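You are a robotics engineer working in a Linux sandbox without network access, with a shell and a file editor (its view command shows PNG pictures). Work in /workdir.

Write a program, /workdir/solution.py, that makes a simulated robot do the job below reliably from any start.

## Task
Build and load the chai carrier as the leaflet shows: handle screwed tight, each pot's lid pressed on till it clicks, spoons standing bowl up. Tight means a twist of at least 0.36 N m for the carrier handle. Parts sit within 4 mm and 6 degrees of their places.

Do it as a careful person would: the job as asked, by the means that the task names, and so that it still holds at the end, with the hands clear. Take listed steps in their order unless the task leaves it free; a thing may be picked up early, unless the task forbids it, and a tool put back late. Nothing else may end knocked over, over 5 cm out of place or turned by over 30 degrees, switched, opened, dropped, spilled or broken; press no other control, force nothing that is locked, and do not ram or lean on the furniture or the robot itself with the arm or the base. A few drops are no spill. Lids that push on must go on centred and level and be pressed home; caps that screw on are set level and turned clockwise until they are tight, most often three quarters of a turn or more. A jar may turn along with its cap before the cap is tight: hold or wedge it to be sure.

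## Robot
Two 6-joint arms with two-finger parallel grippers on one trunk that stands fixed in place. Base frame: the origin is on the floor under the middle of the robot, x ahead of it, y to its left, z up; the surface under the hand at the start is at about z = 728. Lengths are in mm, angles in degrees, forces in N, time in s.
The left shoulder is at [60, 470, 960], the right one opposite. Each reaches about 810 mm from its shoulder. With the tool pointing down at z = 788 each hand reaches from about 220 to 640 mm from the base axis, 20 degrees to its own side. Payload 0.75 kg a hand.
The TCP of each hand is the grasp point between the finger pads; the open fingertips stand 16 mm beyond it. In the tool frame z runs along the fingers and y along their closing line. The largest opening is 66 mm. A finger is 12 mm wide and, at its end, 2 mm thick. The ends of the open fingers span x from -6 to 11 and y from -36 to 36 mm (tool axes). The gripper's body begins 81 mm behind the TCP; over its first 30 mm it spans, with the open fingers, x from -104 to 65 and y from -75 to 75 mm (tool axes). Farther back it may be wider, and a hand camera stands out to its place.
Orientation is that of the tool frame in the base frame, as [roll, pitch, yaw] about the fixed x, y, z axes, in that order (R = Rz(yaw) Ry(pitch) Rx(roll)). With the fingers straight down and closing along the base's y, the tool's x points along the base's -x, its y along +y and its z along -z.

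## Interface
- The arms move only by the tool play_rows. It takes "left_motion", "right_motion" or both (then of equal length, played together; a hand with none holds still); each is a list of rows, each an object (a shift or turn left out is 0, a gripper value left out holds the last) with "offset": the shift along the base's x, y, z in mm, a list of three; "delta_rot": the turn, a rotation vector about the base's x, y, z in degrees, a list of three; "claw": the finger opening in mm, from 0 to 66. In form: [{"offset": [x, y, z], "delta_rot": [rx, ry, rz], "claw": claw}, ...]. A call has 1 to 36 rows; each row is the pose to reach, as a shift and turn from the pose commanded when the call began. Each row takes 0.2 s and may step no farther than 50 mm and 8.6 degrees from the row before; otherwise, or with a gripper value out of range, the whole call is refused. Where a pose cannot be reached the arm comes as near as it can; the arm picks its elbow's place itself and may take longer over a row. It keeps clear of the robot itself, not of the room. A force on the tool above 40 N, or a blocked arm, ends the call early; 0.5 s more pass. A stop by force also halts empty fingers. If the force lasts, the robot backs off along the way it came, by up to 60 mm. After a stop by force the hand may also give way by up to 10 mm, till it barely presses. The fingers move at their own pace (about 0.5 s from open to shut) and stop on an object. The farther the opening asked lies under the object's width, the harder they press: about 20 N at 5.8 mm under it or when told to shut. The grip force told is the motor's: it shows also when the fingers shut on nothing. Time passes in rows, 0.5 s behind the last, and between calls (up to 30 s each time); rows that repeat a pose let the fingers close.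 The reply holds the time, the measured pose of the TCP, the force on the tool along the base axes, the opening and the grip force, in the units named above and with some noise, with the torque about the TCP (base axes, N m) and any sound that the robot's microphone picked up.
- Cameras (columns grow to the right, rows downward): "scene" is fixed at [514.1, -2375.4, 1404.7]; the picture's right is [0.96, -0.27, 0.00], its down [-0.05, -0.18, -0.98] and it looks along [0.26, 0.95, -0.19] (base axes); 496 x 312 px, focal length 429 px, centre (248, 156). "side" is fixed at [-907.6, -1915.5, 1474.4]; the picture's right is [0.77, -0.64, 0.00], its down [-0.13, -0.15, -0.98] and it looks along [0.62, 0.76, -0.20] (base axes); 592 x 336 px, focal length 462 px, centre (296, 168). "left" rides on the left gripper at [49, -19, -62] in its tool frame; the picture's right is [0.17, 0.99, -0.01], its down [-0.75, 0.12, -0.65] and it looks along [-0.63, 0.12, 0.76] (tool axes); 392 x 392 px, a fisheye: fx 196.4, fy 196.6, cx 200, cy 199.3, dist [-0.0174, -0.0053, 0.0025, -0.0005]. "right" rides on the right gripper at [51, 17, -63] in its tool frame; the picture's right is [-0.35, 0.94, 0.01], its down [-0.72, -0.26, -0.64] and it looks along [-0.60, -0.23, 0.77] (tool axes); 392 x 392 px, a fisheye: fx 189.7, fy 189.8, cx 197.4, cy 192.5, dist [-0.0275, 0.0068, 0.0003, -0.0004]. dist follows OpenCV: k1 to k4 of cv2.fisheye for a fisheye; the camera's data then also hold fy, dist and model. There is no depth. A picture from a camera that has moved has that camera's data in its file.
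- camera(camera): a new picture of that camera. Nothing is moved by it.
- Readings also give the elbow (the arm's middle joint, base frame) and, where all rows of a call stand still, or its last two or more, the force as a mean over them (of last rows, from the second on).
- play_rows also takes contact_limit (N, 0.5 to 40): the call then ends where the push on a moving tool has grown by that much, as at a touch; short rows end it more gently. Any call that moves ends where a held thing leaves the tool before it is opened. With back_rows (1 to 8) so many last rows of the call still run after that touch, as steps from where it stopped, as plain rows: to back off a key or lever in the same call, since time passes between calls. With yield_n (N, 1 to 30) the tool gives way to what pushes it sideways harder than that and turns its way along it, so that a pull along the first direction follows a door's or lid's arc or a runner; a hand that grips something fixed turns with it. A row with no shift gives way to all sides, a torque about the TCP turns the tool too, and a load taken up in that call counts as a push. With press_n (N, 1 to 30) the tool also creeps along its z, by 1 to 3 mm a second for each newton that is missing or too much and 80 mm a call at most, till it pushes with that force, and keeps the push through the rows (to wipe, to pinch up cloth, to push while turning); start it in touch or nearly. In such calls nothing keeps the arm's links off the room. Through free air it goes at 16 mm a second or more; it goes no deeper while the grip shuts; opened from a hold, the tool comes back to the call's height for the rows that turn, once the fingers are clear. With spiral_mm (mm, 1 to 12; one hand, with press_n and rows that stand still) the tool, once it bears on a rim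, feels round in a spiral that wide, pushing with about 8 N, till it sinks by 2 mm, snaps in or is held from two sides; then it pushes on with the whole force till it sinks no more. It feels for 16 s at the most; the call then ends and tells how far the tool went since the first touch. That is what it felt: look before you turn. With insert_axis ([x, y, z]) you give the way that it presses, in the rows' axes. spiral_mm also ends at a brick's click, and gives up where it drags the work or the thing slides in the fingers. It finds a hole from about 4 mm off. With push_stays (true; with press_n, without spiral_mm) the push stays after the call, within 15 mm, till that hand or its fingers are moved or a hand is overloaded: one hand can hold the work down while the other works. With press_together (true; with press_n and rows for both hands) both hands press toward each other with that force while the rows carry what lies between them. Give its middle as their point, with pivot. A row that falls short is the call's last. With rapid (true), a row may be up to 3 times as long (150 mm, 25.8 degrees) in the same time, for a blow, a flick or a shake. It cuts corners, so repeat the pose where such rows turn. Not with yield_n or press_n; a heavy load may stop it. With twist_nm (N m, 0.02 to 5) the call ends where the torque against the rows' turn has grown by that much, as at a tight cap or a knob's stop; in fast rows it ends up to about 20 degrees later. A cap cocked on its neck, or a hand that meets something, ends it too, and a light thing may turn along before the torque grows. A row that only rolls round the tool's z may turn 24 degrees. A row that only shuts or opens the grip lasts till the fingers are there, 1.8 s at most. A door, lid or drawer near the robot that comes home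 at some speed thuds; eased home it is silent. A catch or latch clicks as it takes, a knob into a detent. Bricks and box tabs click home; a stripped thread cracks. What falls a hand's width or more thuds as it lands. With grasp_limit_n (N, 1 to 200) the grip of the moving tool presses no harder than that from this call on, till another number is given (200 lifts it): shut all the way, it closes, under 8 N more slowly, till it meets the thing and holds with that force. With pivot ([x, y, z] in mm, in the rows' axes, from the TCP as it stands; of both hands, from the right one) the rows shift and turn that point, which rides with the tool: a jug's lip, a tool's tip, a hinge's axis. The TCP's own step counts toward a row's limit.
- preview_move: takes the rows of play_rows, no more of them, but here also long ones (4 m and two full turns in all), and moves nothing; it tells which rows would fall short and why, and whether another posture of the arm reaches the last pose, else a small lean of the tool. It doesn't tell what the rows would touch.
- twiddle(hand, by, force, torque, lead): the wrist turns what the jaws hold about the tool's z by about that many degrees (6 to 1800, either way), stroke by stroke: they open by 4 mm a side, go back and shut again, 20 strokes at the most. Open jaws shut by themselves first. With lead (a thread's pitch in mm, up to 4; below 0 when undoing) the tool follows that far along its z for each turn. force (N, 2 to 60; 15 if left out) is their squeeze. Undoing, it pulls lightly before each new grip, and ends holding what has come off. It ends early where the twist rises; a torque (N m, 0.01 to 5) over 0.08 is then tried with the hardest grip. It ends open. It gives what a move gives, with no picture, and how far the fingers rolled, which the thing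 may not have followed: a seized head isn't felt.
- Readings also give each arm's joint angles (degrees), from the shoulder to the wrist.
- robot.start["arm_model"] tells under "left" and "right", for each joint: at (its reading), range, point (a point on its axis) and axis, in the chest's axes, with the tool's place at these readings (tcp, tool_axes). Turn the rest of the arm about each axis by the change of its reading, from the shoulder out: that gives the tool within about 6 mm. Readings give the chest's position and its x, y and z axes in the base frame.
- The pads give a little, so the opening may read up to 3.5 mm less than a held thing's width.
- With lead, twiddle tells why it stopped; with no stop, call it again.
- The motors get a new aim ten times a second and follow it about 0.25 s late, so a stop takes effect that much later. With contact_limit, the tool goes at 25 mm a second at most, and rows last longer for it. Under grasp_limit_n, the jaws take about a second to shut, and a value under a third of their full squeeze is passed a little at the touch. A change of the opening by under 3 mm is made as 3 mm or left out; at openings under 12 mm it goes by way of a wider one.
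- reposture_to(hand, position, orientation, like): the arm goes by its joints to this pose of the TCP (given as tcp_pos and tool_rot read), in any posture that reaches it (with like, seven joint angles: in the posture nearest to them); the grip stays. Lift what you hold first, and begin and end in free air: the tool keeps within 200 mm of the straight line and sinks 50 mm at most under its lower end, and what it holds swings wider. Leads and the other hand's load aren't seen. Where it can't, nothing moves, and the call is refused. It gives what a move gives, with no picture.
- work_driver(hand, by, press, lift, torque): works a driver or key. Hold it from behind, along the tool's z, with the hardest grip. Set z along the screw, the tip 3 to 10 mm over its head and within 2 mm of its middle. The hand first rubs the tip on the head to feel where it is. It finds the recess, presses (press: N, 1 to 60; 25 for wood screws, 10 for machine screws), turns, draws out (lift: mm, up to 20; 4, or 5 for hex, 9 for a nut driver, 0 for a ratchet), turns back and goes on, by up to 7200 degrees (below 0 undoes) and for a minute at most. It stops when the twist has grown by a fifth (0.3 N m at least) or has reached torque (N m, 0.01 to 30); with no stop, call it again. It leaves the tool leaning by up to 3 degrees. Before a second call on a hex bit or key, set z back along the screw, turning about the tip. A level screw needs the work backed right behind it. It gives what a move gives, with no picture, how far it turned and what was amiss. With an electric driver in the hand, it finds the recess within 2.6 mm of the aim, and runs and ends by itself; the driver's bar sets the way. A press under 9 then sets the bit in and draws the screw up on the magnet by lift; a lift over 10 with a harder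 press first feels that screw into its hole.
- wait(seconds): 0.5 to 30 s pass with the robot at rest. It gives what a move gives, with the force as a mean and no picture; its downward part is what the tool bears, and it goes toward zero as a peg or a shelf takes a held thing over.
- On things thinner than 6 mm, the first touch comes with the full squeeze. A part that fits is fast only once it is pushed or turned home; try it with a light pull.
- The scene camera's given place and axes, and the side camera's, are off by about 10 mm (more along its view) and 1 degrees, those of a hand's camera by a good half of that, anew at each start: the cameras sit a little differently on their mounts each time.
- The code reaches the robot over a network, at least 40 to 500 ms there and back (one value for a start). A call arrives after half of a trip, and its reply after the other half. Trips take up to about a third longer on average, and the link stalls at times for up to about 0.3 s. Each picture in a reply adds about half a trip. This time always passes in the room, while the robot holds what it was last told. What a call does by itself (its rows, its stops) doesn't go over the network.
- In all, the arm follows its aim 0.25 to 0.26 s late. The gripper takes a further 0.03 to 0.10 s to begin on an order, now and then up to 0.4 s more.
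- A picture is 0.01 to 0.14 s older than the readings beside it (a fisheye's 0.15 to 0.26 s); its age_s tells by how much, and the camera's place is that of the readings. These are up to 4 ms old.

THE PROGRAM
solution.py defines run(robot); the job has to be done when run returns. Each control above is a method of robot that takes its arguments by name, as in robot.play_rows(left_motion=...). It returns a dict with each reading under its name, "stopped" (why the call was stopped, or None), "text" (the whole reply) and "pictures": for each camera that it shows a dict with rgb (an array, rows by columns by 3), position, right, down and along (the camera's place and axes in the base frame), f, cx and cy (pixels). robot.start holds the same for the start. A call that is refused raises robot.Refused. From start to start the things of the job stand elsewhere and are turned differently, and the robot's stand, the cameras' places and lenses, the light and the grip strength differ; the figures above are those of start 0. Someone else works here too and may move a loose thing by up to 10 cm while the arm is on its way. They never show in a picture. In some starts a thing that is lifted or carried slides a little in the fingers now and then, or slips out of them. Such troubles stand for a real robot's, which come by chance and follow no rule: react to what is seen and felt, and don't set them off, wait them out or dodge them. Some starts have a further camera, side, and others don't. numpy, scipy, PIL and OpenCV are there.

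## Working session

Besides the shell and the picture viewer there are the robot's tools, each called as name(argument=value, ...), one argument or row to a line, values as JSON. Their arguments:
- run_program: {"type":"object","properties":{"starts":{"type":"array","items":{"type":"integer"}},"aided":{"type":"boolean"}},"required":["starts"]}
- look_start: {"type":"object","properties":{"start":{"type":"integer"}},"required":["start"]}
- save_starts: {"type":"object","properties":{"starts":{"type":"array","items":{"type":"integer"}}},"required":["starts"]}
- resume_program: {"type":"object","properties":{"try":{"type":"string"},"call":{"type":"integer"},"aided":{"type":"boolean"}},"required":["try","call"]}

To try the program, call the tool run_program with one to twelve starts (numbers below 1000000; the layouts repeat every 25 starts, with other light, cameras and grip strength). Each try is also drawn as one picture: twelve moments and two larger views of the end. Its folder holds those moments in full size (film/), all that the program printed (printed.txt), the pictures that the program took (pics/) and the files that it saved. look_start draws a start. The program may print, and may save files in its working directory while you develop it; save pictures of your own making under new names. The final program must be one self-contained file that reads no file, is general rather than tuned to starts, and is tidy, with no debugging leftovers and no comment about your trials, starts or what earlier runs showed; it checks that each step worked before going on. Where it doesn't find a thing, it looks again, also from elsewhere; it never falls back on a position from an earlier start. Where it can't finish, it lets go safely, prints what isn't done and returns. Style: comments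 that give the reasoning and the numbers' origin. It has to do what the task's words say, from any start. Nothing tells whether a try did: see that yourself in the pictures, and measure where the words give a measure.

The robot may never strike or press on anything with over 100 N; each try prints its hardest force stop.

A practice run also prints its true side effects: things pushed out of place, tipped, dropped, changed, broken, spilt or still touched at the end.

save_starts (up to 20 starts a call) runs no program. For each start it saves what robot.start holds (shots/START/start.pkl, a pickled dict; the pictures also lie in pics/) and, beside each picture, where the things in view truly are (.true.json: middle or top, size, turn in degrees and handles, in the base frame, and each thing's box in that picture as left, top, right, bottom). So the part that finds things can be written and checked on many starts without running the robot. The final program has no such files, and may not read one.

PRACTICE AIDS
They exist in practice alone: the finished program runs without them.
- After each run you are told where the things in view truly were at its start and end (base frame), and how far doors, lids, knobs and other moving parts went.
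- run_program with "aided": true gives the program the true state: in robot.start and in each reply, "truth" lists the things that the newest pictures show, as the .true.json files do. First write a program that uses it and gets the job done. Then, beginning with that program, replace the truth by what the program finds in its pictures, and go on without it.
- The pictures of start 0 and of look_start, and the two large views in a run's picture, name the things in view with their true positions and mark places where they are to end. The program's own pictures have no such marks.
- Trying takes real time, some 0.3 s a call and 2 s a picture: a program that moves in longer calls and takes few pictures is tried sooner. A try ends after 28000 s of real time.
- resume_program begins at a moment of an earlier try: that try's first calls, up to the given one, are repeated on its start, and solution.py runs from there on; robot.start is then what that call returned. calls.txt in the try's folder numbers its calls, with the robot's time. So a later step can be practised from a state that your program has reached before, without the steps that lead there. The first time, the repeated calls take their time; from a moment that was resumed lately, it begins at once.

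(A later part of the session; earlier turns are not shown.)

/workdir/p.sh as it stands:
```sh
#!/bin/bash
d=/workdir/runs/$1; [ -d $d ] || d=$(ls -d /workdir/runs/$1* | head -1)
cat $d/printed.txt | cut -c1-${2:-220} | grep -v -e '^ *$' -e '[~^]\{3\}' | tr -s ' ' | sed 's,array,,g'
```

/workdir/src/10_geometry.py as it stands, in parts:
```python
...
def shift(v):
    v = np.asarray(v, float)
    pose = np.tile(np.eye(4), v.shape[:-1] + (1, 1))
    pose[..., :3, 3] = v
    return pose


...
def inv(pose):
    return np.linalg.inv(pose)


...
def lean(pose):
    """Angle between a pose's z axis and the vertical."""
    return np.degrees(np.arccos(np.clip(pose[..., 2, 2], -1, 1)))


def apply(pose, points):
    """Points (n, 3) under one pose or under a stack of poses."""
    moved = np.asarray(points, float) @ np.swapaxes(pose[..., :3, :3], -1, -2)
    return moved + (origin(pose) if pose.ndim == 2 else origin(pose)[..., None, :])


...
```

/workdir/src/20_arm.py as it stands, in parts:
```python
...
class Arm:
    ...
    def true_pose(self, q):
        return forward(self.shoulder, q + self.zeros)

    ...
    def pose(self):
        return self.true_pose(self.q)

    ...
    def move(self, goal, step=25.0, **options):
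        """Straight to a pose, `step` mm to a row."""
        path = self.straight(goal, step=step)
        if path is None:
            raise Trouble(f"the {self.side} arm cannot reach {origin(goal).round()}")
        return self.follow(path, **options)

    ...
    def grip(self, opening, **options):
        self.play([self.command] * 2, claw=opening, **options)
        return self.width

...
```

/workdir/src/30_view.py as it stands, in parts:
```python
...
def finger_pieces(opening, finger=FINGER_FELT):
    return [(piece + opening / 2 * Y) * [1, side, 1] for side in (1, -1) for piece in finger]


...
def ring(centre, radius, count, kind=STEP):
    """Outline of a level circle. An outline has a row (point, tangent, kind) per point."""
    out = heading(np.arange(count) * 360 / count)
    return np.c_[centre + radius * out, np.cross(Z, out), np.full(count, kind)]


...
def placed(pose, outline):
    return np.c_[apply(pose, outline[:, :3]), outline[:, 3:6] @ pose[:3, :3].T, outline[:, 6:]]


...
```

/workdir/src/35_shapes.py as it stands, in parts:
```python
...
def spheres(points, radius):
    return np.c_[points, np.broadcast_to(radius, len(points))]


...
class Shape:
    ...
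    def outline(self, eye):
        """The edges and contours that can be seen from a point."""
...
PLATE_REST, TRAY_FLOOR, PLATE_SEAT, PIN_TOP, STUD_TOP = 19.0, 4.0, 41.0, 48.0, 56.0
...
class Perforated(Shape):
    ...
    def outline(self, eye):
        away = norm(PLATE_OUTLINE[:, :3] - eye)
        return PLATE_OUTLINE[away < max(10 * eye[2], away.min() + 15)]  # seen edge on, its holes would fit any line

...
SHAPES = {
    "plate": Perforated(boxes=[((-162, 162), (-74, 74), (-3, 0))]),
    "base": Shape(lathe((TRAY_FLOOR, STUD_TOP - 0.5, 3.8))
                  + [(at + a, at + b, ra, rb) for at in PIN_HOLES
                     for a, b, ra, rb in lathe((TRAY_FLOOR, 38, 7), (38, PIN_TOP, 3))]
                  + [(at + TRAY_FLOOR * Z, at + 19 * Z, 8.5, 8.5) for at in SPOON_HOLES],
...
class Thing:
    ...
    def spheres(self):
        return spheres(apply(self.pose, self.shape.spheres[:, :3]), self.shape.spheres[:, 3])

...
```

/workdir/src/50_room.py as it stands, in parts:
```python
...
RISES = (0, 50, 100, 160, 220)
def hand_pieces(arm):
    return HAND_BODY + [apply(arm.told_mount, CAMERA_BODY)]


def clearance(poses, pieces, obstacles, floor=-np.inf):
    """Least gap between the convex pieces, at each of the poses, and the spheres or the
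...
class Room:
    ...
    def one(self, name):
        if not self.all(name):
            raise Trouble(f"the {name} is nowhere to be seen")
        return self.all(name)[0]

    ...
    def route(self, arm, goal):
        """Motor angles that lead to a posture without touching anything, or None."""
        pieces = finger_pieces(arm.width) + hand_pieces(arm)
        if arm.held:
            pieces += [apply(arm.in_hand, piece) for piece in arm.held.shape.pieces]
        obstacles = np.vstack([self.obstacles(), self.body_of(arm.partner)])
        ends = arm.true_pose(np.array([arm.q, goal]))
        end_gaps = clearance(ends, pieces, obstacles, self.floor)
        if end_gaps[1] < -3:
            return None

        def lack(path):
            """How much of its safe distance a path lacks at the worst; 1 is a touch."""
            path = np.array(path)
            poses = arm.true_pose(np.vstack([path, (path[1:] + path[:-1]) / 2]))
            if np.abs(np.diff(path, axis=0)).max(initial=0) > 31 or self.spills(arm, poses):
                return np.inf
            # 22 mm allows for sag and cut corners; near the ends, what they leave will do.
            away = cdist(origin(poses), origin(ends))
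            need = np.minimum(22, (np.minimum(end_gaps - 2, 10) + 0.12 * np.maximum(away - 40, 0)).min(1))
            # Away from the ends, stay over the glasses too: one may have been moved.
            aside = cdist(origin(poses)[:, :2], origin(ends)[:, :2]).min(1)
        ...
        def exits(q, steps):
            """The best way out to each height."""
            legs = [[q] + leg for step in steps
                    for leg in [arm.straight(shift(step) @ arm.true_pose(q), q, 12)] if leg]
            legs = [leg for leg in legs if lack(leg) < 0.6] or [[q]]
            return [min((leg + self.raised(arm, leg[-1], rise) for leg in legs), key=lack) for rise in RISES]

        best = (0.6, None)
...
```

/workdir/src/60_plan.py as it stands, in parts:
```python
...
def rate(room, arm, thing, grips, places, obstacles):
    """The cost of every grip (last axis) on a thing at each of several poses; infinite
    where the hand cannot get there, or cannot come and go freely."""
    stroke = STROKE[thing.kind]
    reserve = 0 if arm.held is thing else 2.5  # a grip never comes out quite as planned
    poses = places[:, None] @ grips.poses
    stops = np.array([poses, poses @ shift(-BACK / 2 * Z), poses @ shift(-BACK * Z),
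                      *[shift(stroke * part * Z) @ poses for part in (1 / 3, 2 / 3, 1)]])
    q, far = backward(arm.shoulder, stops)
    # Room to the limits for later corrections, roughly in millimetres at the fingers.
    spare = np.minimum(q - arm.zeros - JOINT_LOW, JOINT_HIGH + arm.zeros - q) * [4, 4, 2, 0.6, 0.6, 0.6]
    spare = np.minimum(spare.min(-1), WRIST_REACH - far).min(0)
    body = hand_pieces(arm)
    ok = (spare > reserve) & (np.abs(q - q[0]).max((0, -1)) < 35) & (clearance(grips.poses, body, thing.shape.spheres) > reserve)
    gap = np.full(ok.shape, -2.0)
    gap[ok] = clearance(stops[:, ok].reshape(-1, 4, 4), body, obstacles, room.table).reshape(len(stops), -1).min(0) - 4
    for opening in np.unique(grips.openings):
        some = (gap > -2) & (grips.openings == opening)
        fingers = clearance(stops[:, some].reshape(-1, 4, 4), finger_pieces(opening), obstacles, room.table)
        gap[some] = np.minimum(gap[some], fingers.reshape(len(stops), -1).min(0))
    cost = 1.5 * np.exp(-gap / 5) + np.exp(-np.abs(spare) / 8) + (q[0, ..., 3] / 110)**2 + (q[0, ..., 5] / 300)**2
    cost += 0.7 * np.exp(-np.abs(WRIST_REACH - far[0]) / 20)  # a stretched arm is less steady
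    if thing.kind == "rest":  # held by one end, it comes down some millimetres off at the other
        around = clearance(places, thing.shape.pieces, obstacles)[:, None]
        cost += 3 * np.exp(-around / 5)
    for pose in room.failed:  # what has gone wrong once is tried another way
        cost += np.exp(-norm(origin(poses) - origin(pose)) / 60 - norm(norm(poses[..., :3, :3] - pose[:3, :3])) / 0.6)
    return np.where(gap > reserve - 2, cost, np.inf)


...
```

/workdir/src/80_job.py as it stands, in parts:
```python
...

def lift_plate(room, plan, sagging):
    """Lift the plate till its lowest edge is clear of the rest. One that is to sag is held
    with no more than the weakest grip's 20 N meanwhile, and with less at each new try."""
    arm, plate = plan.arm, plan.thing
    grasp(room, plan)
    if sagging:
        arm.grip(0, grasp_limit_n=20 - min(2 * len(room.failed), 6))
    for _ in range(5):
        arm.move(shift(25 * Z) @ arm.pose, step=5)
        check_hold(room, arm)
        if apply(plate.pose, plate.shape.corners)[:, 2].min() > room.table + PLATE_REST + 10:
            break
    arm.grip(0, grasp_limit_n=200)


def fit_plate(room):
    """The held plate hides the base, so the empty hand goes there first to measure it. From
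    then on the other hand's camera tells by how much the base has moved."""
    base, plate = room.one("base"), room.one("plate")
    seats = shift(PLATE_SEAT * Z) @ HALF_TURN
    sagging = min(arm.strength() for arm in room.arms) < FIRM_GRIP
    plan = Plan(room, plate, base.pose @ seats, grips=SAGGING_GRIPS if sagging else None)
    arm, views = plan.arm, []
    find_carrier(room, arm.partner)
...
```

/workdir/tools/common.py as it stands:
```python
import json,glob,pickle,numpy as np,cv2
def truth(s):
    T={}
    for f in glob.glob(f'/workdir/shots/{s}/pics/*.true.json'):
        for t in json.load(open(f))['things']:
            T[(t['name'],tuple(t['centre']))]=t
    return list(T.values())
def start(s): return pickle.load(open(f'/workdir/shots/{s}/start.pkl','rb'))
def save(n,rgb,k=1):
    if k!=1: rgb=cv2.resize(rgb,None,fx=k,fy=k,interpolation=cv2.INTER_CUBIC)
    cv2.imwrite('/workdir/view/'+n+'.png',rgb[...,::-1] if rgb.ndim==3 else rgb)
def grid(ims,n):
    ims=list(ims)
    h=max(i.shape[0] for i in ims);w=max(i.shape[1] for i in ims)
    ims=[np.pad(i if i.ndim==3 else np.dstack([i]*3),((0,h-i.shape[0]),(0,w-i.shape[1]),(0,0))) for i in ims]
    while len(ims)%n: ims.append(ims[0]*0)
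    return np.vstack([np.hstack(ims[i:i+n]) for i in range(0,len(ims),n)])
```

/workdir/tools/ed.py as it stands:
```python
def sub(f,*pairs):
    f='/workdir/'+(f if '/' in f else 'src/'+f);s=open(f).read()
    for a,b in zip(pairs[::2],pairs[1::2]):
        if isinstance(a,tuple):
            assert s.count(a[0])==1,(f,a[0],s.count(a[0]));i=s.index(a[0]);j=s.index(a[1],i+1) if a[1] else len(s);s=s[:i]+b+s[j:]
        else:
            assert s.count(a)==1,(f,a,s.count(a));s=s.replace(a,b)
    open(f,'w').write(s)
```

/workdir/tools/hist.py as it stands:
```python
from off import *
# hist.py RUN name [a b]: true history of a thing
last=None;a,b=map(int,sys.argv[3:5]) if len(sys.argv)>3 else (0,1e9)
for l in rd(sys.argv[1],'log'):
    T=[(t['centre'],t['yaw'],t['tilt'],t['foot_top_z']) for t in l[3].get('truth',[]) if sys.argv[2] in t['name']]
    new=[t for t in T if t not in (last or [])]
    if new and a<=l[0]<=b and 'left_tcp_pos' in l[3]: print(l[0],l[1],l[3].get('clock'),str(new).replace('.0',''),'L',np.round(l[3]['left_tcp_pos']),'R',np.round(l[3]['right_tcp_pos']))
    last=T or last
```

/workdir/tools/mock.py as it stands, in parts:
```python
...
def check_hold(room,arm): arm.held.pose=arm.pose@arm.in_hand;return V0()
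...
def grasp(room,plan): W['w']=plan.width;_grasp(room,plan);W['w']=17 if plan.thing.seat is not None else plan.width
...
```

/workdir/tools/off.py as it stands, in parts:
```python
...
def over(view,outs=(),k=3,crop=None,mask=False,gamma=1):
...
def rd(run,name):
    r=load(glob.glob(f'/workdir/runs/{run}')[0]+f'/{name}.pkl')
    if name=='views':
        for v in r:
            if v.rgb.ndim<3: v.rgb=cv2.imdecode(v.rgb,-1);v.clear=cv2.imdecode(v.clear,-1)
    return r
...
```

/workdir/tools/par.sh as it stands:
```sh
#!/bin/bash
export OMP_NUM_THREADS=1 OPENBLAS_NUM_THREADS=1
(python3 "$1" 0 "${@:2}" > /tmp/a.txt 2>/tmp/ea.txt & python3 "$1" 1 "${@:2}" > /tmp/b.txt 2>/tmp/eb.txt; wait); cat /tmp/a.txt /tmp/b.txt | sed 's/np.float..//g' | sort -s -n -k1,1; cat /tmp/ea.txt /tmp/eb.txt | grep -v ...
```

run_program(
  starts=[0,12,28,32,63,35,44,31],
  aided=true,
)

```text
start 0: the program ran to its end; ended at 528 s after 227 calls; force stops 0; side effects: none; picture: runs/045_start0/film.png
truly, at the start (base frame, mm): carrier base middle [554.0, 19.0, 756.0], turned -101.0 degrees; spacer sleeve middle [410.0, -347.0, 745.0], turned -123.0 degrees; ring plate middle [339.0, 1.0, 746.0], turned 92.0 degrees; cutting glass middle [497.0, -400.0, 771.0], turned -138.0 degrees; cutting glass middle [292.0, 387.0, 771.0], turned -138.0 degrees; cutting glass middle [403.0, 269.0, 771.0], turned 19.0 degrees; cutting glass middle [507.0, 334.0, 771.0], turned -68.0 degrees; cutting glass middle [764.0, 327.0, 771.0], turned -46.0 degrees; cutting glass middle [758.0, -216.0, 771.0], turned 13.0 degrees; white sugar pot middle [330.0, 253.0, 763.0], turned 76.0 degrees; green fennel pot middle [559.0, 260.0, 763.0], turned -41.0 degrees; stirring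 spoon middle [315.0, -263.0, 794.0], turned 116.0 degrees; stirring spoon middle [301.0, -306.0, 794.0], turned 159.0 degrees; carrier handle middle [530.0, -258.0, 740.0], turned 180.0 degrees; white pot lid middle [653.0, -245.0, 742.0], turned -159.0 degrees; green pot lid middle [425.0, -264.0, 742.0], turned -17.0 degrees
truly, at the end (base frame, mm): carrier base middle [493.0, 92.0, 756.0], turned -70.0 degrees; spacer sleeve middle [493.0, 92.0, 750.0], turned -41.0 degrees; ring plate middle [492.0, 92.0, 769.0], turned -70.0 degrees; cutting glass middle [497.0, -400.0, 771.0], turned -138.0 degrees; cutting glass middle [292.0, 387.0, 771.0], turned -138.0 degrees; cutting glass middle [403.0, 269.0, 771.0], turned 19.0 degrees; cutting glass middle [507.0, 334.0, 771.0], turned -68.0 degrees; cutting glass middle [764.0, 327.0, 771.0], turned -46.0 degrees; cutting glass middle [758.0, -216.0, 771.0], turned 13.0 degrees; white sugar pot middle [330.0, 253.0, 763.0], turned 76.0 degrees; green fennel pot middle [559.0, 260.0, 763.0], turned -41.0 degrees; stirring spoon middle [324.0, -306.0, 794.0], turned 101.0 degrees; stirring spoon middle [299.0, -343.0, 794.0], turned 142.0 degrees; carrier handle middle [533.0, -308.0, 740.0], turned -173.0 degrees; white pot lid middle [653.0, -245.0, 742.0], turned -159.0 degrees; green pot lid middle [419.0, -278.0, 742.0], turned -21.0 degrees

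start 12: the program ran to its end; ended at 393 s after 182 calls; force stops 0; side effects: none; picture: runs/045_start12/film.png
truly, at the start (base frame, mm): carrier base middle [555.0, 8.0, 749.0], turned -80.0 degrees; spacer sleeve middle [431.0, -396.0, 738.0], turned -127.0 degrees; ring plate middle [360.0, -7.0, 738.0], turned 99.0 degrees; cutting glass middle [330.0, 217.0, 763.0], turned 150.0 degrees; cutting glass middle [357.0, 328.0, 763.0], turned 14.0 degrees; cutting glass middle [434.0, 242.0, 763.0], turned -159.0 degrees; cutting glass middle [250.0, 322.0, 763.0], turned -171.0 degrees; cutting glass middle [472.0, 321.0, 763.0], turned 152.0 degrees; cutting glass middle [557.0, 275.0, 763.0], turned -164.0 degrees; white sugar pot middle [362.0, -448.0, 756.0], turned 66.0 degrees; green fennel pot middle [443.0, -285.0, 756.0], turned -156.0 degrees; stirring spoon middle [359.0, -290.0, 787.0], turned -71.0 degrees; stirring spoon middle [373.0, -332.0, 787.0], turned -87.0 degrees; carrier handle middle [545.0, -282.0, 732.0], turned 121.0 degrees; white pot lid middle [624.0, -202.0, 734.0], turned 176.0 degrees; green pot lid middle [584.0, -362.0, 734.0], turned -99.0 degrees
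truly, at the end (base frame, mm): carrier base middle [554.0, 10.0, 749.0], turned -79.0 degrees; spacer sleeve middle [554.0, 10.0, 743.0], turned -69.0 degrees; ring plate middle [554.0, 10.0, 761.0], turned 101.0 degrees; cutting glass middle [330.0, 217.0, 763.0], turned 150.0 degrees; cutting glass middle [357.0, 328.0, 763.0], turned 14.0 degrees; cutting glass middle [434.0, 242.0, 763.0], turned -159.0 degrees; cutting glass middle [250.0, 322.0, 763.0], turned -171.0 degrees; cutting glass middle [472.0, 321.0, 763.0], turned 152.0 degrees; cutting glass middle [557.0, 275.0, 763.0], turned -164.0 degrees; white sugar pot middle [362.0, -448.0, 756.0], turned 66.0 degrees; green fennel pot middle [443.0, -285.0, 756.0], turned -156.0 degrees; stirring spoon middle [359.0, -290.0, 787.0], turned -71.0 degrees; stirring spoon middle [373.0, -332.0, 787.0], turned -87.0 degrees; carrier handle middle [545.0, -282.0, 732.0], turned 121.0 degrees; white pot lid middle [624.0, -202.0, 734.0], turned 176.0 degrees; green pot lid middle [584.0, -362.0, 734.0], turned -99.0 degrees

start 28: the program ran to its end; ended at 335 s after 168 calls; force stops 0; side effects: none; picture: runs/045_start28/film.png
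truly, at the start (base frame, mm): carrier base middle [551.0, -39.0, 746.0], turned -95.0 degrees; spacer sleeve middle [361.0, -313.0, 735.0], turned 31.0 degrees; ring plate middle [369.0, -71.0, 735.0], turned 88.0 degrees; cutting glass middle [531.0, -358.0, 760.0], turned 163.0 degrees; cutting glass middle [348.0, 263.0, 760.0], turned 156.0 degrees; cutting glass middle [487.0, 210.0, 760.0], turned 127.0 degrees; cutting glass middle [324.0, 168.0, 760.0], turned 10.0 degrees; cutting glass middle [692.0, 259.0, 760.0], turned 107.0 degrees; cutting glass middle [568.0, 282.0, 760.0], turned 102.0 degrees; white sugar pot middle [418.0, 280.0, 753.0], turned 6.0 degrees; green fennel pot middle [422.0, -299.0, 753.0], turned 153.0 degrees; stirring spoon middle [295.0, -339.0, 784.0], turned 24.0 degrees; stirring spoon middle [311.0, -382.0, 784.0], turned -60.0 degrees; carrier handle middle [274.0, -310.0, 794.0], turned -129.0 degrees; white pot lid middle [643.0, -397.0, 731.0], turned -79.0 degrees; green pot lid middle [408.0, -413.0, 731.0], turned -75.0 degrees
truly, at the end (base frame, mm): carrier base middle [551.0, -39.0, 746.0], turned -95.0 degrees; spacer sleeve middle [551.0, -39.0, 740.0], turned -95.0 degrees; ring plate middle [552.0, -38.0, 758.0], turned -95.0 degrees; cutting glass middle [531.0, -358.0, 760.0], turned 163.0 degrees; cutting glass middle [348.0, 263.0, 760.0], turned 156.0 degrees; cutting glass middle [487.0, 210.0, 760.0], turned 127.0 degrees; cutting glass middle [324.0, 168.0, 760.0], turned 10.0 degrees; cutting glass middle [692.0, 259.0, 760.0], turned 107.0 degrees; cutting glass middle [568.0, 282.0, 760.0], turned 102.0 degrees; white sugar pot middle [418.0, 280.0, 753.0], turned 6.0 degrees; green fennel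 pot middle [422.0, -290.0, 753.0], turned 146.0 degrees; stirring spoon middle [295.0, -339.0, 784.0], turned 24.0 degrees; stirring spoon middle [311.0, -382.0, 784.0], turned -60.0 degrees; carrier handle middle [274.0, -310.0, 794.0], turned -129.0 degrees; white pot lid middle [643.0, -397.0, 731.0], turned -79.0 degrees; green pot lid middle [408.0, -413.0, 731.0], turned -75.0 degrees

start 32: the program ran to its end; ended at 429 s after 204 calls; force stops 0; side effects: none; picture: runs/045_start32/film.png
truly, at the start (base frame, mm): carrier base middle [487.0, -118.0, 753.0], turned 81.0 degrees; spacer sleeve middle [605.0, -402.0, 742.0], turned 57.0 degrees; ring plate middle [312.0, -82.0, 743.0], turned -98.0 degrees; cutting glass middle [351.0, 141.0, 768.0], turned 4.0 degrees; cutting glass middle [378.0, -374.0, 768.0], turned 82.0 degrees; cutting glass middle [499.0, -447.0, 768.0], turned 84.0 degrees; cutting glass middle [413.0, 241.0, 768.0], turned -100.0 degrees; cutting glass middle [543.0, 149.0, 768.0], turned 52.0 degrees; cutting glass middle [681.0, 184.0, 768.0], turned 146.0 degrees; white sugar pot middle [473.0, 122.0, 760.0], turned -45.0 degrees; green fennel pot middle [343.0, 247.0, 760.0], turned -45.0 degrees; stirring spoon middle [239.0, -358.0, 791.0], turned -112.0 degrees; stirring spoon middle [222.0, -399.0, 791.0], turned -112.0 degrees; carrier handle middle [272.0, -380.0, 740.0], turned -12.0 degrees; white pot lid middle [211.0, -500.0, 739.0], turned 10.0 degrees; green pot lid middle [467.0, -326.0, 739.0], turned -156.0 degrees
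truly, at the end (base frame, mm): carrier base middle [487.0, -117.0, 753.0], turned 81.0 degrees; spacer sleeve middle [487.0, -117.0, 747.0], turned 100.0 degrees; ring plate middle [487.0, -117.0, 766.0], turned 81.0 degrees; cutting glass middle [351.0, 141.0, 768.0], turned 4.0 degrees; cutting glass middle [378.0, -374.0, 768.0], turned 82.0 degrees; cutting glass middle [499.0, -447.0, 768.0], turned 84.0 degrees; cutting glass middle [413.0, 241.0, 768.0], turned -100.0 degrees; cutting glass middle [543.0, 149.0, 768.0], turned 52.0 degrees; cutting glass middle [681.0, 184.0, 768.0], turned 146.0 degrees; white sugar pot middle [473.0, 122.0, 760.0], turned -45.0 degrees; green fennel pot middle [343.0, 247.0, 760.0], turned -45.0 degrees; stirring spoon middle [239.0, -358.0, 791.0], turned -112.0 degrees; stirring spoon middle [222.0, -399.0, 791.0], turned -112.0 degrees; carrier handle middle [272.0, -380.0, 740.0], turned -13.0 degrees; white pot lid middle [211.0, -500.0, 739.0], turned 10.0 degrees; green pot lid middle [467.0, -326.0, 739.0], turned -156.0 degrees

start 63: the program ran to its end; ended at 342 s after 178 calls; force stops 0; side effects: none; picture: runs/045_start63/film.png
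truly, at the start (base frame, mm): carrier base middle [510.0, 25.0, 749.0], turned -88.0 degrees; spacer sleeve middle [428.0, -342.0, 738.0], turned -170.0 degrees; ring plate middle [310.0, 31.0, 738.0], turned 93.0 degrees; cutting glass middle [360.0, -248.0, 763.0], turned -84.0 degrees; cutting glass middle [275.0, 356.0, 763.0], turned -111.0 degrees; cutting glass middle [483.0, 247.0, 763.0], turned -74.0 degrees; cutting glass middle [379.0, 353.0, 763.0], turned -91.0 degrees; cutting glass middle [654.0, 380.0, 763.0], turned 18.0 degrees; cutting glass middle [286.0, 258.0, 763.0], turned -13.0 degrees; white sugar pot middle [434.0, -212.0, 756.0], turned -169.0 degrees; green fennel pot middle [389.0, 264.0, 756.0], turned 142.0 degrees; stirring spoon middle [287.0, -262.0, 787.0], turned -109.0 degrees; stirring spoon middle [284.0, -304.0, 787.0], turned 18.0 degrees; carrier handle middle [225.0, -263.0, 734.0], turned 159.0 degrees; white pot lid middle [510.0, -335.0, 734.0], turned -111.0 degrees; green pot lid middle [595.0, -193.0, 734.0], turned -38.0 degrees
truly, at the end (base frame, mm): carrier base middle [508.0, 24.0, 749.0], turned -88.0 degrees; spacer sleeve middle [508.0, 24.0, 743.0], turned 114.0 degrees; ring plate middle [508.0, 24.0, 761.0], turned -89.0 degrees; cutting glass middle [360.0, -248.0, 763.0], turned -84.0 degrees; cutting glass middle [275.0, 356.0, 763.0], turned -111.0 degrees; cutting glass middle [483.0, 247.0, 763.0], turned -74.0 degrees; cutting glass middle [379.0, 353.0, 763.0], turned -91.0 degrees; cutting glass middle [654.0, 380.0, 763.0], turned 18.0 degrees; cutting glass middle [286.0, 258.0, 763.0], turned -13.0 degrees; white sugar pot middle [434.0, -212.0, 756.0], turned -169.0 degrees; green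 fennel pot middle [389.0, 264.0, 756.0], turned 142.0 degrees; stirring spoon middle [287.0, -262.0, 787.0], turned -109.0 degrees; stirring spoon middle [284.0, -304.0, 787.0], turned 18.0 degrees; carrier handle middle [225.0, -263.0, 734.0], turned 159.0 degrees; white pot lid middle [510.0, -335.0, 734.0], turned -111.0 degrees; green pot lid middle [595.0, -193.0, 734.0], turned -38.0 degrees

start 35: the program ran to its end; ended at 347 s after 184 calls; force stops 0; side effects: none; picture: runs/045_start35/film.png
truly, at the start (base frame, mm): carrier base middle [538.0, 106.0, 760.0], turned -79.0 degrees; spacer sleeve middle [479.0, -291.0, 749.0], turned -127.0 degrees; ring plate middle [350.0, 88.0, 749.0], turned -77.0 degrees; cutting glass middle [305.0, 299.0, 774.0], turned -41.0 degrees; cutting glass middle [585.0, -160.0, 774.0], turned 17.0 degrees; cutting glass middle [224.0, 388.0, 774.0], turned 0.0 degrees; cutting glass middle [393.0, 354.0, 774.0], turned 146.0 degrees; cutting glass middle [548.0, 398.0, 774.0], turned 7.0 degrees; cutting glass middle [614.0, 505.0, 774.0], turned -144.0 degrees; white sugar pot middle [418.0, 458.0, 767.0], turned -132.0 degrees; green fennel pot middle [428.0, -318.0, 767.0], turned -53.0 degrees; stirring spoon middle [398.0, -167.0, 798.0], turned -104.0 degrees; stirring spoon middle [404.0, -208.0, 798.0], turned -5.0 degrees; carrier handle middle [450.0, -223.0, 744.0], turned 136.0 degrees; white pot lid middle [684.0, -230.0, 745.0], turned 57.0 degrees; green pot lid middle [570.0, -251.0, 745.0], turned 86.0 degrees
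truly, at the end (base frame, mm): carrier base middle [539.0, 106.0, 760.0], turned -79.0 degrees; spacer sleeve middle [539.0, 105.0, 754.0], turned 39.0 degrees; ring plate middle [539.0, 106.0, 772.0], turned 101.0 degrees; cutting glass middle [305.0, 299.0, 774.0], turned -41.0 degrees; cutting glass middle [585.0, -160.0, 774.0], turned 17.0 degrees; cutting glass middle [224.0, 388.0, 774.0], turned 0.0 degrees; cutting glass middle [393.0, 354.0, 774.0], turned 146.0 degrees; cutting glass middle [548.0, 398.0, 774.0], turned 7.0 degrees; cutting glass middle [614.0, 505.0, 774.0], turned -144.0 degrees; white sugar pot middle [418.0, 458.0, 767.0], turned -132.0 degrees; green fennel pot middle [428.0, -318.0, 767.0], turned -53.0 degrees; stirring spoon middle [398.0, -167.0, 798.0], turned -104.0 degrees; stirring spoon middle [404.0, -208.0, 798.0], turned -5.0 degrees; carrier handle middle [450.0, -223.0, 744.0], turned 136.0 degrees; white pot lid middle [684.0, -230.0, 745.0], turned 57.0 degrees; green pot lid middle [570.0, -251.0, 745.0], turned 86.0 degrees

start 44: the program ran to its end; ended at 354 s after 180 calls; force stops 0; side effects: none; picture: runs/045_start44/film.png
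truly, at the start (base frame, mm): carrier base middle [569.0, 105.0, 744.0], turned -95.0 degrees; spacer sleeve middle [420.0, -238.0, 733.0], turned 127.0 degrees; ring plate middle [369.0, 122.0, 733.0], turned -93.0 degrees; cutting glass middle [731.0, 310.0, 758.0], turned -52.0 degrees; cutting glass middle [434.0, 418.0, 758.0], turned -110.0 degrees; cutting glass middle [537.0, 321.0, 758.0], turned -83.0 degrees; cutting glass middle [516.0, 400.0, 758.0], turned -165.0 degrees; cutting glass middle [362.0, 349.0, 758.0], turned -117.0 degrees; cutting glass middle [358.0, -162.0, 758.0], turned -16.0 degrees; white sugar pot middle [612.0, -135.0, 751.0], turned -22.0 degrees; green fennel pot middle [642.0, 364.0, 751.0], turned 102.0 degrees; stirring spoon middle [276.0, -191.0, 782.0], turned 179.0 degrees; stirring spoon middle [270.0, -232.0, 782.0], turned -61.0 degrees; carrier handle middle [542.0, -268.0, 729.0], turned 152.0 degrees; white pot lid middle [609.0, -257.0, 729.0], turned -19.0 degrees; green pot lid middle [433.0, -118.0, 729.0], turned 8.0 degrees
truly, at the end (base frame, mm): carrier base middle [568.0, 106.0, 744.0], turned -95.0 degrees; spacer sleeve middle [568.0, 105.0, 738.0], turned -138.0 degrees; ring plate middle [569.0, 106.0, 756.0], turned 85.0 degrees; cutting glass middle [731.0, 310.0, 758.0], turned -52.0 degrees; cutting glass middle [434.0, 418.0, 758.0], turned -110.0 degrees; cutting glass middle [537.0, 321.0, 758.0], turned -83.0 degrees; cutting glass middle [516.0, 400.0, 758.0], turned -165.0 degrees; cutting glass middle [362.0, 349.0, 758.0], turned -117.0 degrees; cutting glass middle [358.0, -162.0, 758.0], turned -16.0 degrees; white sugar pot middle [612.0, -135.0, 751.0], turned -22.0 degrees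; green fennel pot middle [642.0, 364.0, 751.0], turned 102.0 degrees; stirring spoon middle [276.0, -191.0, 782.0], turned 179.0 degrees; stirring spoon middle [270.0, -232.0, 782.0], turned -61.0 degrees; carrier handle middle [542.0, -268.0, 729.0], turned 152.0 degrees; white pot lid middle [609.0, -257.0, 729.0], turned -19.0 degrees; green pot lid middle [433.0, -118.0, 729.0], turned 8.0 degrees

start 31: the program ran to its end; ended at 301 s after 159 calls; force stops 0; side effects: none; picture: runs/045_start31/film.png
truly, at the start (base frame, mm): carrier base middle [534.0, 23.0, 755.0], turned -91.0 degrees; spacer sleeve middle [570.0, -303.0, 744.0], turned 20.0 degrees; ring plate middle [352.0, -33.0, 744.0], turned 92.0 degrees; cutting glass middle [355.0, 219.0, 769.0], turned 100.0 degrees; cutting glass middle [300.0, 337.0, 769.0], turned 108.0 degrees; cutting glass middle [575.0, -244.0, 769.0], turned 4.0 degrees; cutting glass middle [665.0, -202.0, 769.0], turned -12.0 degrees; cutting glass middle [560.0, 243.0, 769.0], turned -129.0 degrees; cutting glass middle [708.0, 330.0, 769.0], turned 93.0 degrees; white sugar pot middle [383.0, 303.0, 762.0], turned 140.0 degrees; green fennel pot middle [471.0, 231.0, 762.0], turned 98.0 degrees; stirring spoon middle [336.0, -296.0, 793.0], turned -107.0 degrees; stirring spoon middle [342.0, -339.0, 793.0], turned -63.0 degrees; carrier handle middle [458.0, -346.0, 738.0], turned 11.0 degrees; white pot lid middle [747.0, -351.0, 740.0], turned -95.0 degrees; green pot lid middle [389.0, -396.0, 740.0], turned -39.0 degrees
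truly, at the end (base frame, mm): carrier base middle [532.0, 22.0, 755.0], turned -91.0 degrees; spacer sleeve middle [532.0, 22.0, 749.0], turned -12.0 degrees; ring plate middle [532.0, 21.0, 767.0], turned 89.0 degrees; cutting glass middle [355.0, 219.0, 769.0], turned 100.0 degrees; cutting glass middle [300.0, 337.0, 769.0], turned 108.0 degrees; cutting glass middle [575.0, -244.0, 769.0], turned 4.0 degrees; cutting glass middle [665.0, -202.0, 769.0], turned -12.0 degrees; cutting glass middle [560.0, 243.0, 769.0], turned -129.0 degrees; cutting glass middle [708.0, 330.0, 769.0], turned 93.0 degrees; white sugar pot middle [383.0, 303.0, 762.0], turned 140.0 degrees; green fennel pot middle [471.0, 231.0, 762.0], turned 98.0 degrees; stirring spoon middle [336.0, -296.0, 793.0], turned -107.0 degrees; stirring spoon middle [342.0, -339.0, 793.0], turned -63.0 degrees; carrier handle middle [458.0, -346.0, 738.0], turned 11.0 degrees; white pot lid middle [747.0, -351.0, 740.0], turned -95.0 degrees; green pot lid middle [389.0, -396.0, 740.0], turned -39.0 degrees
```

```bash
cd /workdir && for s in 0 12 28 32 63 35 44 31; do echo == $s $(./p.sh 042_start$s | grep "hold plate" | awk '{print $(NF-2)}' | head -9); ./p.sh 042_start$s | grep -E "SINK|INSPECT plate|Trouble|PLAN plate|correction|watched|MOVED|Error" | cut -c1-130; done
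```

```text
== 0
== 12
== 28
== 32
== 63
== 35
== 44
== 31ls: cannot access '/workdir/runs/042_start0*': No such file or directory
cat: /printed.txt: No such file or directory
ls: cannot access '/workdir/runs/042_start0*': No such file or directory
cat: /printed.txt: No such file or directory
ls: cannot access '/workdir/runs/042_start12*': No such file or directory
cat: /printed.txt: No such file or directory
ls: cannot access '/workdir/runs/042_start12*': No such file or directory
cat: /printed.txt: No such file or directory
ls: cannot access '/workdir/runs/042_start28*': No such file or directory
cat: /printed.txt: No such file or directory
ls: cannot access '/workdir/runs/042_start28*': No such file or directory
cat: /printed.txt: No such file or directory
ls: cannot access '/workdir/runs/042_start32*': No such file or directory
cat: /printed.txt: No such file or directory
ls: cannot access '/workdir/runs/042_start32*': No such file or directory
cat: /printed.txt: No such file or directory
ls: cannot access '/workdir/runs/042_start63*': No such file or directory
cat: /printed.txt: No such file or directory
ls: cannot access '/workdir/runs/042_start63*': No such file or directory
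cat: /printed.txt: No such file or directory
ls: cannot access '/workdir/runs/042_start35*': No such file or directory
cat: /printed.txt: No such file or directory
ls: cannot access '/workdir/runs/042_start35*': No such file or directory
cat: /printed.txt: No such file or directory
ls: cannot access '/workdir/runs/042_start44*': No such file or directory
cat: /printed.txt: No such file or directory
ls: cannot access '/workdir/runs/042_start44*': No such file or directory
cat: /printed.txt: No such file or directory
ls: cannot access '/workdir/runs/042_start31*': No such file or directory
cat: /printed.txt: No such file or directory
ls: cannot access '/workdir/runs/042_start31*': No such file or directory
cat: /printed.txt: No such file or directory
```

```bash
cd /workdir && for s in 0 12 28 32 63 35 44 31; do echo == $s $(./p.sh 045_start$s | grep "hold plate" | sed 's/ \]/]/' | awk '{print $(NF-2)}' | head -9); ./p.sh 045_start$s | grep -E "SINK 18|Trouble|PLAN plate|correction|watched|MOVED|Error" | cut -c1-112; done; cd tools; python3 hist.py 045_start28 "fennel pot" | cut -c1-150
```

```text
== 0 -0.2 1.2 -14.6 -1.7 -0.5 -0.1 3.1 -0.3
[127/45] correction True [ 2.2 -0.4 0.9 0. 0. -0.2]
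[127/45] PLAN plate left True 2.95 2.0 2.0 [ 0. 42.7 3.4] [551.8 27.7 764.5]
[144/48] watched [ 0.1 -0.6 0.6 0. 0. 0.1] [([553.0, 20.0, 756.0], -101.0, 0)]
Trouble with the ring plate on the base: the plate cannot be placed as it is held.
[145/48] !!MOVED carrier base [553.0, 20.0, 756.0] [546.0, -9.0, 756.0] 0 hands [229, 517]
[145/48] !!MOVED spacer sleeve [553.0, 19.0, 750.0] [546.0, -10.0, 750.0] 0 hands [230, 519]
[146/48] !!MOVED carrier base [546.0, -9.0, 756.0] [479.0, -76.0, 756.0] 0 hands [197, 443]
[146/48] !!MOVED spacer sleeve [546.0, -10.0, 750.0] [479.0, -76.0, 750.0] 0 hands [197, 446]
[146/48] !!MOVED carrier handle [530.0, -258.0, 740.0] [532.0, -305.0, 740.0] 91 hands [386, 342]
[146/48] !!MOVED green pot lid [425.0, -264.0, 742.0] [420.0, -276.0, 742.0] 0 hands [303, 310]
[152/49] !!MOVED carrier base [480.0, -79.0, 756.0] [493.0, 92.0, 756.0] 0 hands [166, 585]
[152/49] !!MOVED spacer sleeve [480.0, -79.0, 750.0] [493.0, 92.0, 750.0] 0 hands [167, 587]
[153/49] !!MOVED stirring spoon [315.0, -263.0, 794.0] [324.0, -293.0, 794.0] 2 hands [299, 251]
[153/49] !!MOVED stirring spoon [315.0, -263.0, 794.0] [302.0, -330.0, 794.0] 0 hands [340, 239]
[188/60] correction True [ 1.2 -0.6 0.8 0. 0. -0.4]
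[188/60] PLAN plate left True 3.37 0.38 0.0 [ 0. 42.5 3.5] [490.6 97.6 767.7]
[212/65] watched [ 0.3 -0.9 2.5 0. 0. -0.1] [([493.0, 92.0, 756.0], -70.0, 0)]
[221/68] SINK 18.0 [-1. -0.2 8.7] [-0. 1.3 11. -2.8 -0.2 0.1] [(([-1.3, -0.6]), 44.0, 3)]
== 12 -11. -11.2 -10.1 -2.9 -0.2 -0.1 0. 0.1
[145/49] correction True [-0.8 0.5 1.6 0. 0. 0.1]
[145/49] PLAN plate right True 2.81 8.0 8.0 [ -0. -43.2 3.1] [549.8 12. 761.3]
[165/55] watched [ 0. -0.1 -0.3 0. 0. -0.1] [([554.0, 10.0, 749.0], -79.0, 0)]
[176/58] SINK 18.0 [ 0.3 -0.9 8.5] [ 1. 0. 8.1 -0.9 0.1 -0.1] [(([ 1. , -0.2]), 45.0, 1)]
== 28 -12.1 -11.5 -5.8 -0.1 -0.1 0.1 -0. -0.
[125/45] correction True [-1.6 -1. 3.3 0. 0. 0.1]
[125/45] PLAN plate right True 2.59 10.0 10.0 [ 0. 43.3 3. ] [547.8 -38.5 756.8]
[148/51] watched [-0.3 0. 0.6 0. 0. -0. ] [([551.0, -39.0, 746.0], -95.0, 0)]
[162/54] SINK 18.0 [-0.8 0.5 10.5] [ 0.8 0.9 10.2 0.4 0.4 0.2] [(([-1. , -0.1]), 47.0, 1)]
== 32 -13.3 -10.7 -0. -0.1 -0.1 0. -0.
[163/62] correction True [-1.8 -0.2 2.1 0. 0. 0.2]
[163/62] PLAN plate right True 2.47 20.0 20.0 [ 0. 44.1 2.3] [ 483.8 -113.7 765.4]
[185/67] watched [-0.1 0.7 -0.9 0. 0. 0.3] [([487.0, -117.0, 753.0], 81.0, 0)]
[198/70] SINK 18.0 [-1.1 -0.6 10. ] [-0.6 1. 9.6 0.7 0.1 -0.2] [(([ 1.1, -0.8]), 47.0, 0)]
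== 63 -11.5 -4.4 -6.1 -0.2 -0. -0.
Trouble with the sleeve on the stud: the sleeve is not where it should be.
[139/50] correction True [ 0.2 -1. 2.6 0. 0. -0.2]
[139/50] PLAN plate left True 2.53 16.0 16.0 [ 0. 43.8 2.6] [508.8 29.4 760.8]
[159/54] watched [ 0.3 -0.5 0.4 0. 0. 0.1] [([508.0, 24.0, 749.0], -88.0, 0)]
[172/57] SINK 18.0 [-0.8 0.5 7.3] [ 0.3 0.8 7.4 0.6 -0.4 0. ] [(([-1., 0.]), 43.0, 1)]
== 35 -11.2 -9.2 -0. -0.1 -0. 0. 0.
[147/49] correction True [ 1.7 -0.5 2.2 0. 0. -0.4]
[147/49] PLAN plate left True 2.41 24.0 24.0 [ 0. 44.3 2.1] [536.6 103. 771.7]
[168/54] watched [-0.1 -0.1 0.3 0. 0. -0. ] [([539.0, 106.0, 760.0], -79.0, 0)]
[178/57] SINK 18.0 [-1. 0.8 9. ] [ 0.8 0.8 8.7 1.2 -0.5 -0.1] [(([-1.2, -0.8]), 43.0, 1)]
== 44 -12. -9.9 -0.1 -0.1 -0. -0. 0.
[140/49] correction True [ 0.5 0. -0.2 0. 0. -0.5]
[140/49] PLAN plate left True 2.77 20.0 20.0 [ 0. 44.1 2.3] [563.5 103. 753.8]
[161/54] watched [ 0.2 -0.4 0.1 0. 0. 0.1] [([568.0, 105.0, 744.0], -95.0, 0)]
[174/57] SINK 18.0 [-0.2 0.6 10. ] [ 0.7 0.1 10.2 0.5 -0.1 0. ] [(([0., 0.]), 46.0, 0)]
== 31 -10.5 -10.9 -11.4 -1.6 -0.2 -0.1 -6.1 2.6
[122/45] correction True [ 2. 0.2 2.3 0. 0. -0.4]
[122/45] PLAN plate left True 2.76 6.0 6.0 [ -0. -43. 3.2] [529.5 27.3 767.2]
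[142/51] watched [-0.4 -0. 0.4 0. 0. -0.1] [([532.0, 22.0, 755.0], -91.0, 0)]
[153/54] SINK 18.0 [0.2 0.6 9.8] [-0.8 -0.8 3.9 -6.7 0.5 0.1] [(([ 0., -1.]), 30.0, 7)]
1 reposture_to 0.8 [([422, -299, 753], 153, 0, [718, 788])] L [352.  46. 997.] R [ 436. -326. 1004.]
91 play_rows 197.5 [([422, -298, 753], 153, 0, [718, 788])] L [ 362.  408. 1009.] R [ 365. -311.  745.]
92 play_rows 198.8 [([422, -290, 753], 146, 0, [718, 788])] L [ 362.  408. 1009.] R [ 364. -311.  745.]
```

```bash
cd /workdir && ./p.sh 045_start0 | sed -n '/PLAN plate/,$p' | grep -v MOVED | cut -c1-140 | head -16; cd tools; python3 hist.py 045_start0 "ring plate" 130 153 | cut -c1-150; cat > x.py <<'E'
from off import *
ims=[]
for s,idx in ((0,(46,47,48)),):
    run=f'045_start{s}';V=rd(run,'views');R={r[3][0]:r[3] for r in rd(run,'rec') if r[0]=='hold'}
    for i in idx:
        v=V[i];o=[]
        if i in R: P=R[i][2];o=[placed(P,SHAPES['plate'].outline(apply(inv(P),v.eye)))]
        ims.append(cv2.resize(over(v,o,k=2),(480,480),interpolation=cv2.INTER_AREA))
save('a',grid(ims,3))
E
python3 x.py
```

```text
[127/45] PLAN plate left True 2.95 2.0 2.0 [ 0. 42.7 3.4] [551.8 27.7 764.5]
[132/46] seen plate 1.89 [-0. -0.2 -0.1 -0. 0. -0.1]
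[135/46] at [ 0.8 -0.2 -0.8 0.1 0.1 -0.1]
[136/46] width 47.3 [ 0.5 -0.4 -0.3 0.1 -0. -0.1]
[139/47] hold plate 0.97 137 [-0.2 -0. 0.1 -0. -0.2 0. ] 47.3
[143/48] carrier 0.64 322 [-2. -0.3 -2.1 -0.3 0.2 0.4]
[144/48] watched [ 0.1 -0.6 0.6 0. 0. 0.1] [([553.0, 20.0, 756.0], -101.0, 0)]
Trouble with the ring plate on the base: the plate cannot be placed as it is held.
[144/48] TROUBLE at fit_plate>best_place
[148/49] hold plate 0.24 135 [-0.6 0.4 -1.2 -0.3 1.2 -0.6] 48.2
[150/49] put [4.2 1.1 9.3]
While clearing the left hand: something is in the way of the plate.
[154/50] hold plate 0.91 159 [ 3.3 -0.4 -2. -1.9 -14.6 4.6] 46.9
[156/50] put [ 2.3 -1.9 2.2]
[159/51] seen plate 1.64 [ 3. -2.7 -0.1 -0.2 -0. 1.1]
[163/52] carrier 0.12 339 [ 10.7 -15.4 0. 0. -0.1 5.2]
138 play_rows 320.9 [([337, 3, 764], 92, 0, [762, 767])] L [377.   1. 773.] R [ 354. -415. 1011.]
145 play_rows 340.1 [([348, 39, 754], -39, 9, [741, 767])] L [317.   3. 768.] R [ 355. -416. 1010.]
146 play_rows 342.6 [([345, 11, 755], -79, 9, [741, 769])] L [298.   0. 769.] R [ 355. -416. 1010.]
149 play_rows 346.2 [([344, 10, 752], -79, 6, [739, 764])] L [297.  -1. 763.] R [ 355. -416. 1010.]
150 play_rows 347.9 [([345, 8, 752], -79, 6, [738, 765])] L [298.  -3. 763.] R [ 355. -416. 1010.]
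151 play_rows 349.6 [([340, 2, 765], -85, 10, [746, 783])] L [294.  -4. 779.] R [ 355. -416. 1010.]
152 play_rows 355.0 [([328, 34, 756], 45, 18, [723, 790])] L [355.   1. 774.] R [ 355. -416. 1010.]
153 play_rows 357.7 [([337, 5, 756], 88, 15, [728, 783])] L [377.   0. 772.] R [ 355. -416. 1010.]
```

View /workdir/view/a.png

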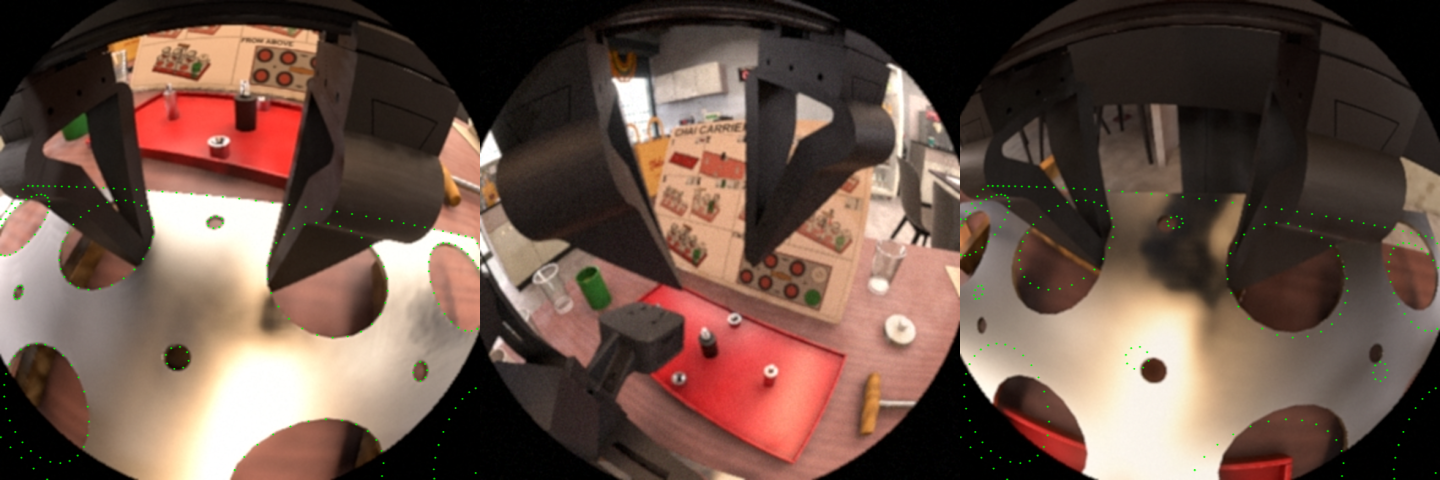

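```bash
cd /workdir/tools && cat > e.py <<'E'
from ed import *
sub('50_room.py','''key=lack) for rise in RISES]
''','''key=lack) for rise in rises]
''','''        if end_gaps[1] < -3:
            return None
''','''        if end_gaps[1] < -3:
            return None
        rises = RISES
        if arm.held and arm.held.kind == "plate" and np.abs(goal - arm.q).max() > 25:
            rises = RISES[3:]  # should it sag on the way, its far edge drops by up to 80 mm
''')
sub('80_job.py',('def lift_plate(','def fit_plate('),'''def lift_plate(room, plan, sagging):
    """Lift the plate till its lowest edge is clear of the rest. One that is to sag is held
    lightly meanwhile, so that it does so now, with that edge on the rest, and not on the way."""
    arm, plate, loosest = plan.arm, plan.thing, 20
    grasp(room, plan)
    for _ in range(10):
        if apply(plate.pose, plate.shape.corners)[:, 2].min() < room.table + PLATE_REST + 8:
            arm.move(shift(25 * Z) @ arm.pose, step=5, grasp_limit_n=20 if sagging else 200)
        elif sagging and lean(arm.in_hand) > 180 - 34 and loosest > 8:
            loosest -= 4
            arm.grip(0, grasp_limit_n=loosest)
        else:
            break
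        check_hold(room, arm)
    arm.grip(0, grasp_limit_n=200)


''')
E
python3 e.py; cat > x.py <<'E'
from off import *
run='045_start28';_,room=rd(run,'ck_0');arm=room.arms[1]
R=[r for r in rd(run,'rec') if r[0]=='follow' and r[1]==91][0];pose=arm.true_pose(R[3][3]);pot=room.one('green pot')
print(pot.middle,room.one('sleeve').middle,room.table)
for w in (40,20): print([clearance(pose[None],[p],pot.spheres()) for p in finger_pieces(w)+hand_pieces(arm)])
P=apply(inv(pose)@pot.pose,ring(70*Z,25,12)[:,:3]);print(P.round())
E
python3 x.py; grep -n -A12 "^def hand_pieces" ../src/50_room.py;  sed -n 1,10p ../src/50_room.py
```

```text
[ 419.96 -297.04  752.73] [ 358.69 -311.94  735.01] 717.5183456703875
[array([5.9]), array([1.13]), array([14.97]), array([30.]), array([19.2]), array([30.])]
[array([2.39]), array([-2.87]), array([14.97]), array([30.]), array([19.2]), array([30.])]
[[-63. -16. -68.]
 [-64.  -3. -68.]
 [-58.   9. -66.]
 [-48.  16. -63.]
 [-36.  17. -58.]
 [-25.  12. -54.]
 [-19.   1. -51.]
 [-18. -12. -51.]
 [-23. -23. -53.]
 [-33. -31. -57.]
 [-45. -32. -61.]
 [-56. -26. -65.]]
18:def hand_pieces(arm):
19-    return HAND_BODY + [apply(arm.told_mount, CAMERA_BODY)]
20-
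21-
22-def clearance(poses, pieces, obstacles, floor=-np.inf):
23-    """Least gap between the convex pieces, at each of the poses, and the spheres or the
24-    floor. Gaps over 30 mm are not told apart."""
25-    if len(poses) > 300:  # in lots, to spare memory
26-        return np.concatenate([clearance(lot, pieces, obstacles, floor)
27-                               for lot in np.array_split(poses, len(poses) // 300 + 1)])
28-    gap = np.full(len(poses), 30.0)
29-    for piece in pieces if len(poses) else []:
30-        corners = apply(poses, piece)
# --------------------------------------------------------------------------------------
# What stands where, and ways through it.
# --------------------------------------------------------------------------------------
# The rest of the hand in tool axes, as convex pieces (from the task's figures and from
# pictures of one hand by the other): the fingers' rail, the wrist, the bracket on its back.
HAND_BODY = [box((-30, 25), (-75, 75), (-76, -102)), box((-32, 28), (-30, 30), (-100, -215)),
             box((-104, -30), (-23, 23), (-88, -137))]
CAMERA_BODY = box((-14, 14), (-14, 14), (3, -20))  # in the camera's axes
# The robot's own deck, where rows are cut short: it ends at x = 180 and z = 840.
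DECK = np.vstack([rod([x, -600, 820], [x, 600, 820], 21, 15) for x in (160, 125)]
```

```bash
cd /workdir && ls -d runs/*start20; grep -E "Trouble|PLAN|missing" runs/039_start20/printed.txt | cut -c1-150 | head -5; cd tools; cat > e.py <<'E'
from ed import *
sub('60_plan.py','''        fingers = clearance(stops[:, some].reshape(-1, 4, 4), finger_pieces(opening), obstacles, room.table)
''','''        closing = zip(finger_pieces(opening), finger_pieces(grips.widths[grips.openings == opening].min()))
        fingers = clearance(stops[:, some].reshape(-1, 4, 4), list(map(np.vstack, closing)), obstacles, room.table)
''')
E
python3 e.py; python3 -c "
from common import *
print([(t['name'][-8:],t['centre'][:2],t['yaw']) for t in truth(20) if t['centre'][1]<-200])"; cd ..; ./p.sh 045_start63 | sed -n '/CHECKPOINT 0/,/CHECKPOINT 1/p' | cut -c1-120 | head -8; (export GRIP=33; time tools/par.sh tools/mock.py) > /tmp/mock.txt 2>&1 &
```

```text
runs/013_start20
runs/039_start20
[84/38] missing [] []
[84/38] PLAN sleeve left True inf 0.02 0.22 [ 2.5  0.  29. ] [ 585.5 -105.   719.1]
Trouble with the sleeve on the stud: no hand can get at the sleeve.
[95/42] PLAN sleeve left True inf 0.01 0.0 [ 2.5  0.  29. ] [ 585.5 -102.3  715.4]
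Trouble with the sleeve on the stud: no hand can get at the sleeve.
[('r sleeve', [677.0, -355.0], -56.0), ('ng glass', [580.0, -492.0], -1.0), ('ng glass', [614.0, -379.0], -39.0), ('ng spoon', [423.0, -414.0], -131.0), ('ng spoon', [423.0, -460.0], -169.0), ('r handle', [383.0, -388.0], -39.0), (' pot lid', [663.0, -450.0], -120.0), (' pot lid', [531.0, -378.0], -82.0)]
[84/38] CHECKPOINT 0 clock 149.6
[84/38] PLAN sleeve right True 1.91 34.98 34.72 [ 3.5 -1.3 27. ] [511.1 29.7 724.1]
[89/39] seen sleeve 0.62 [-5.8 -3.8 0. -0. 0. -0. ]
Trouble with the sleeve on the stud: the sleeve is not where it should be.
[89/39] TROUBLE at insert>fetch>pick>grasp>look_closely
[95/40] carrier 0.82 343 [ 0.8 0.6 -3. -0.4 -0.2 -0.2]
[102/43] looked again [('handle', ([ 203. , -382.6, 796. ]), 122)]
[102/43] PLAN sleeve right True 1.93 27.97 28.0 [-0.6 0.5 29.8] [511.7 28.9 721. ]
```

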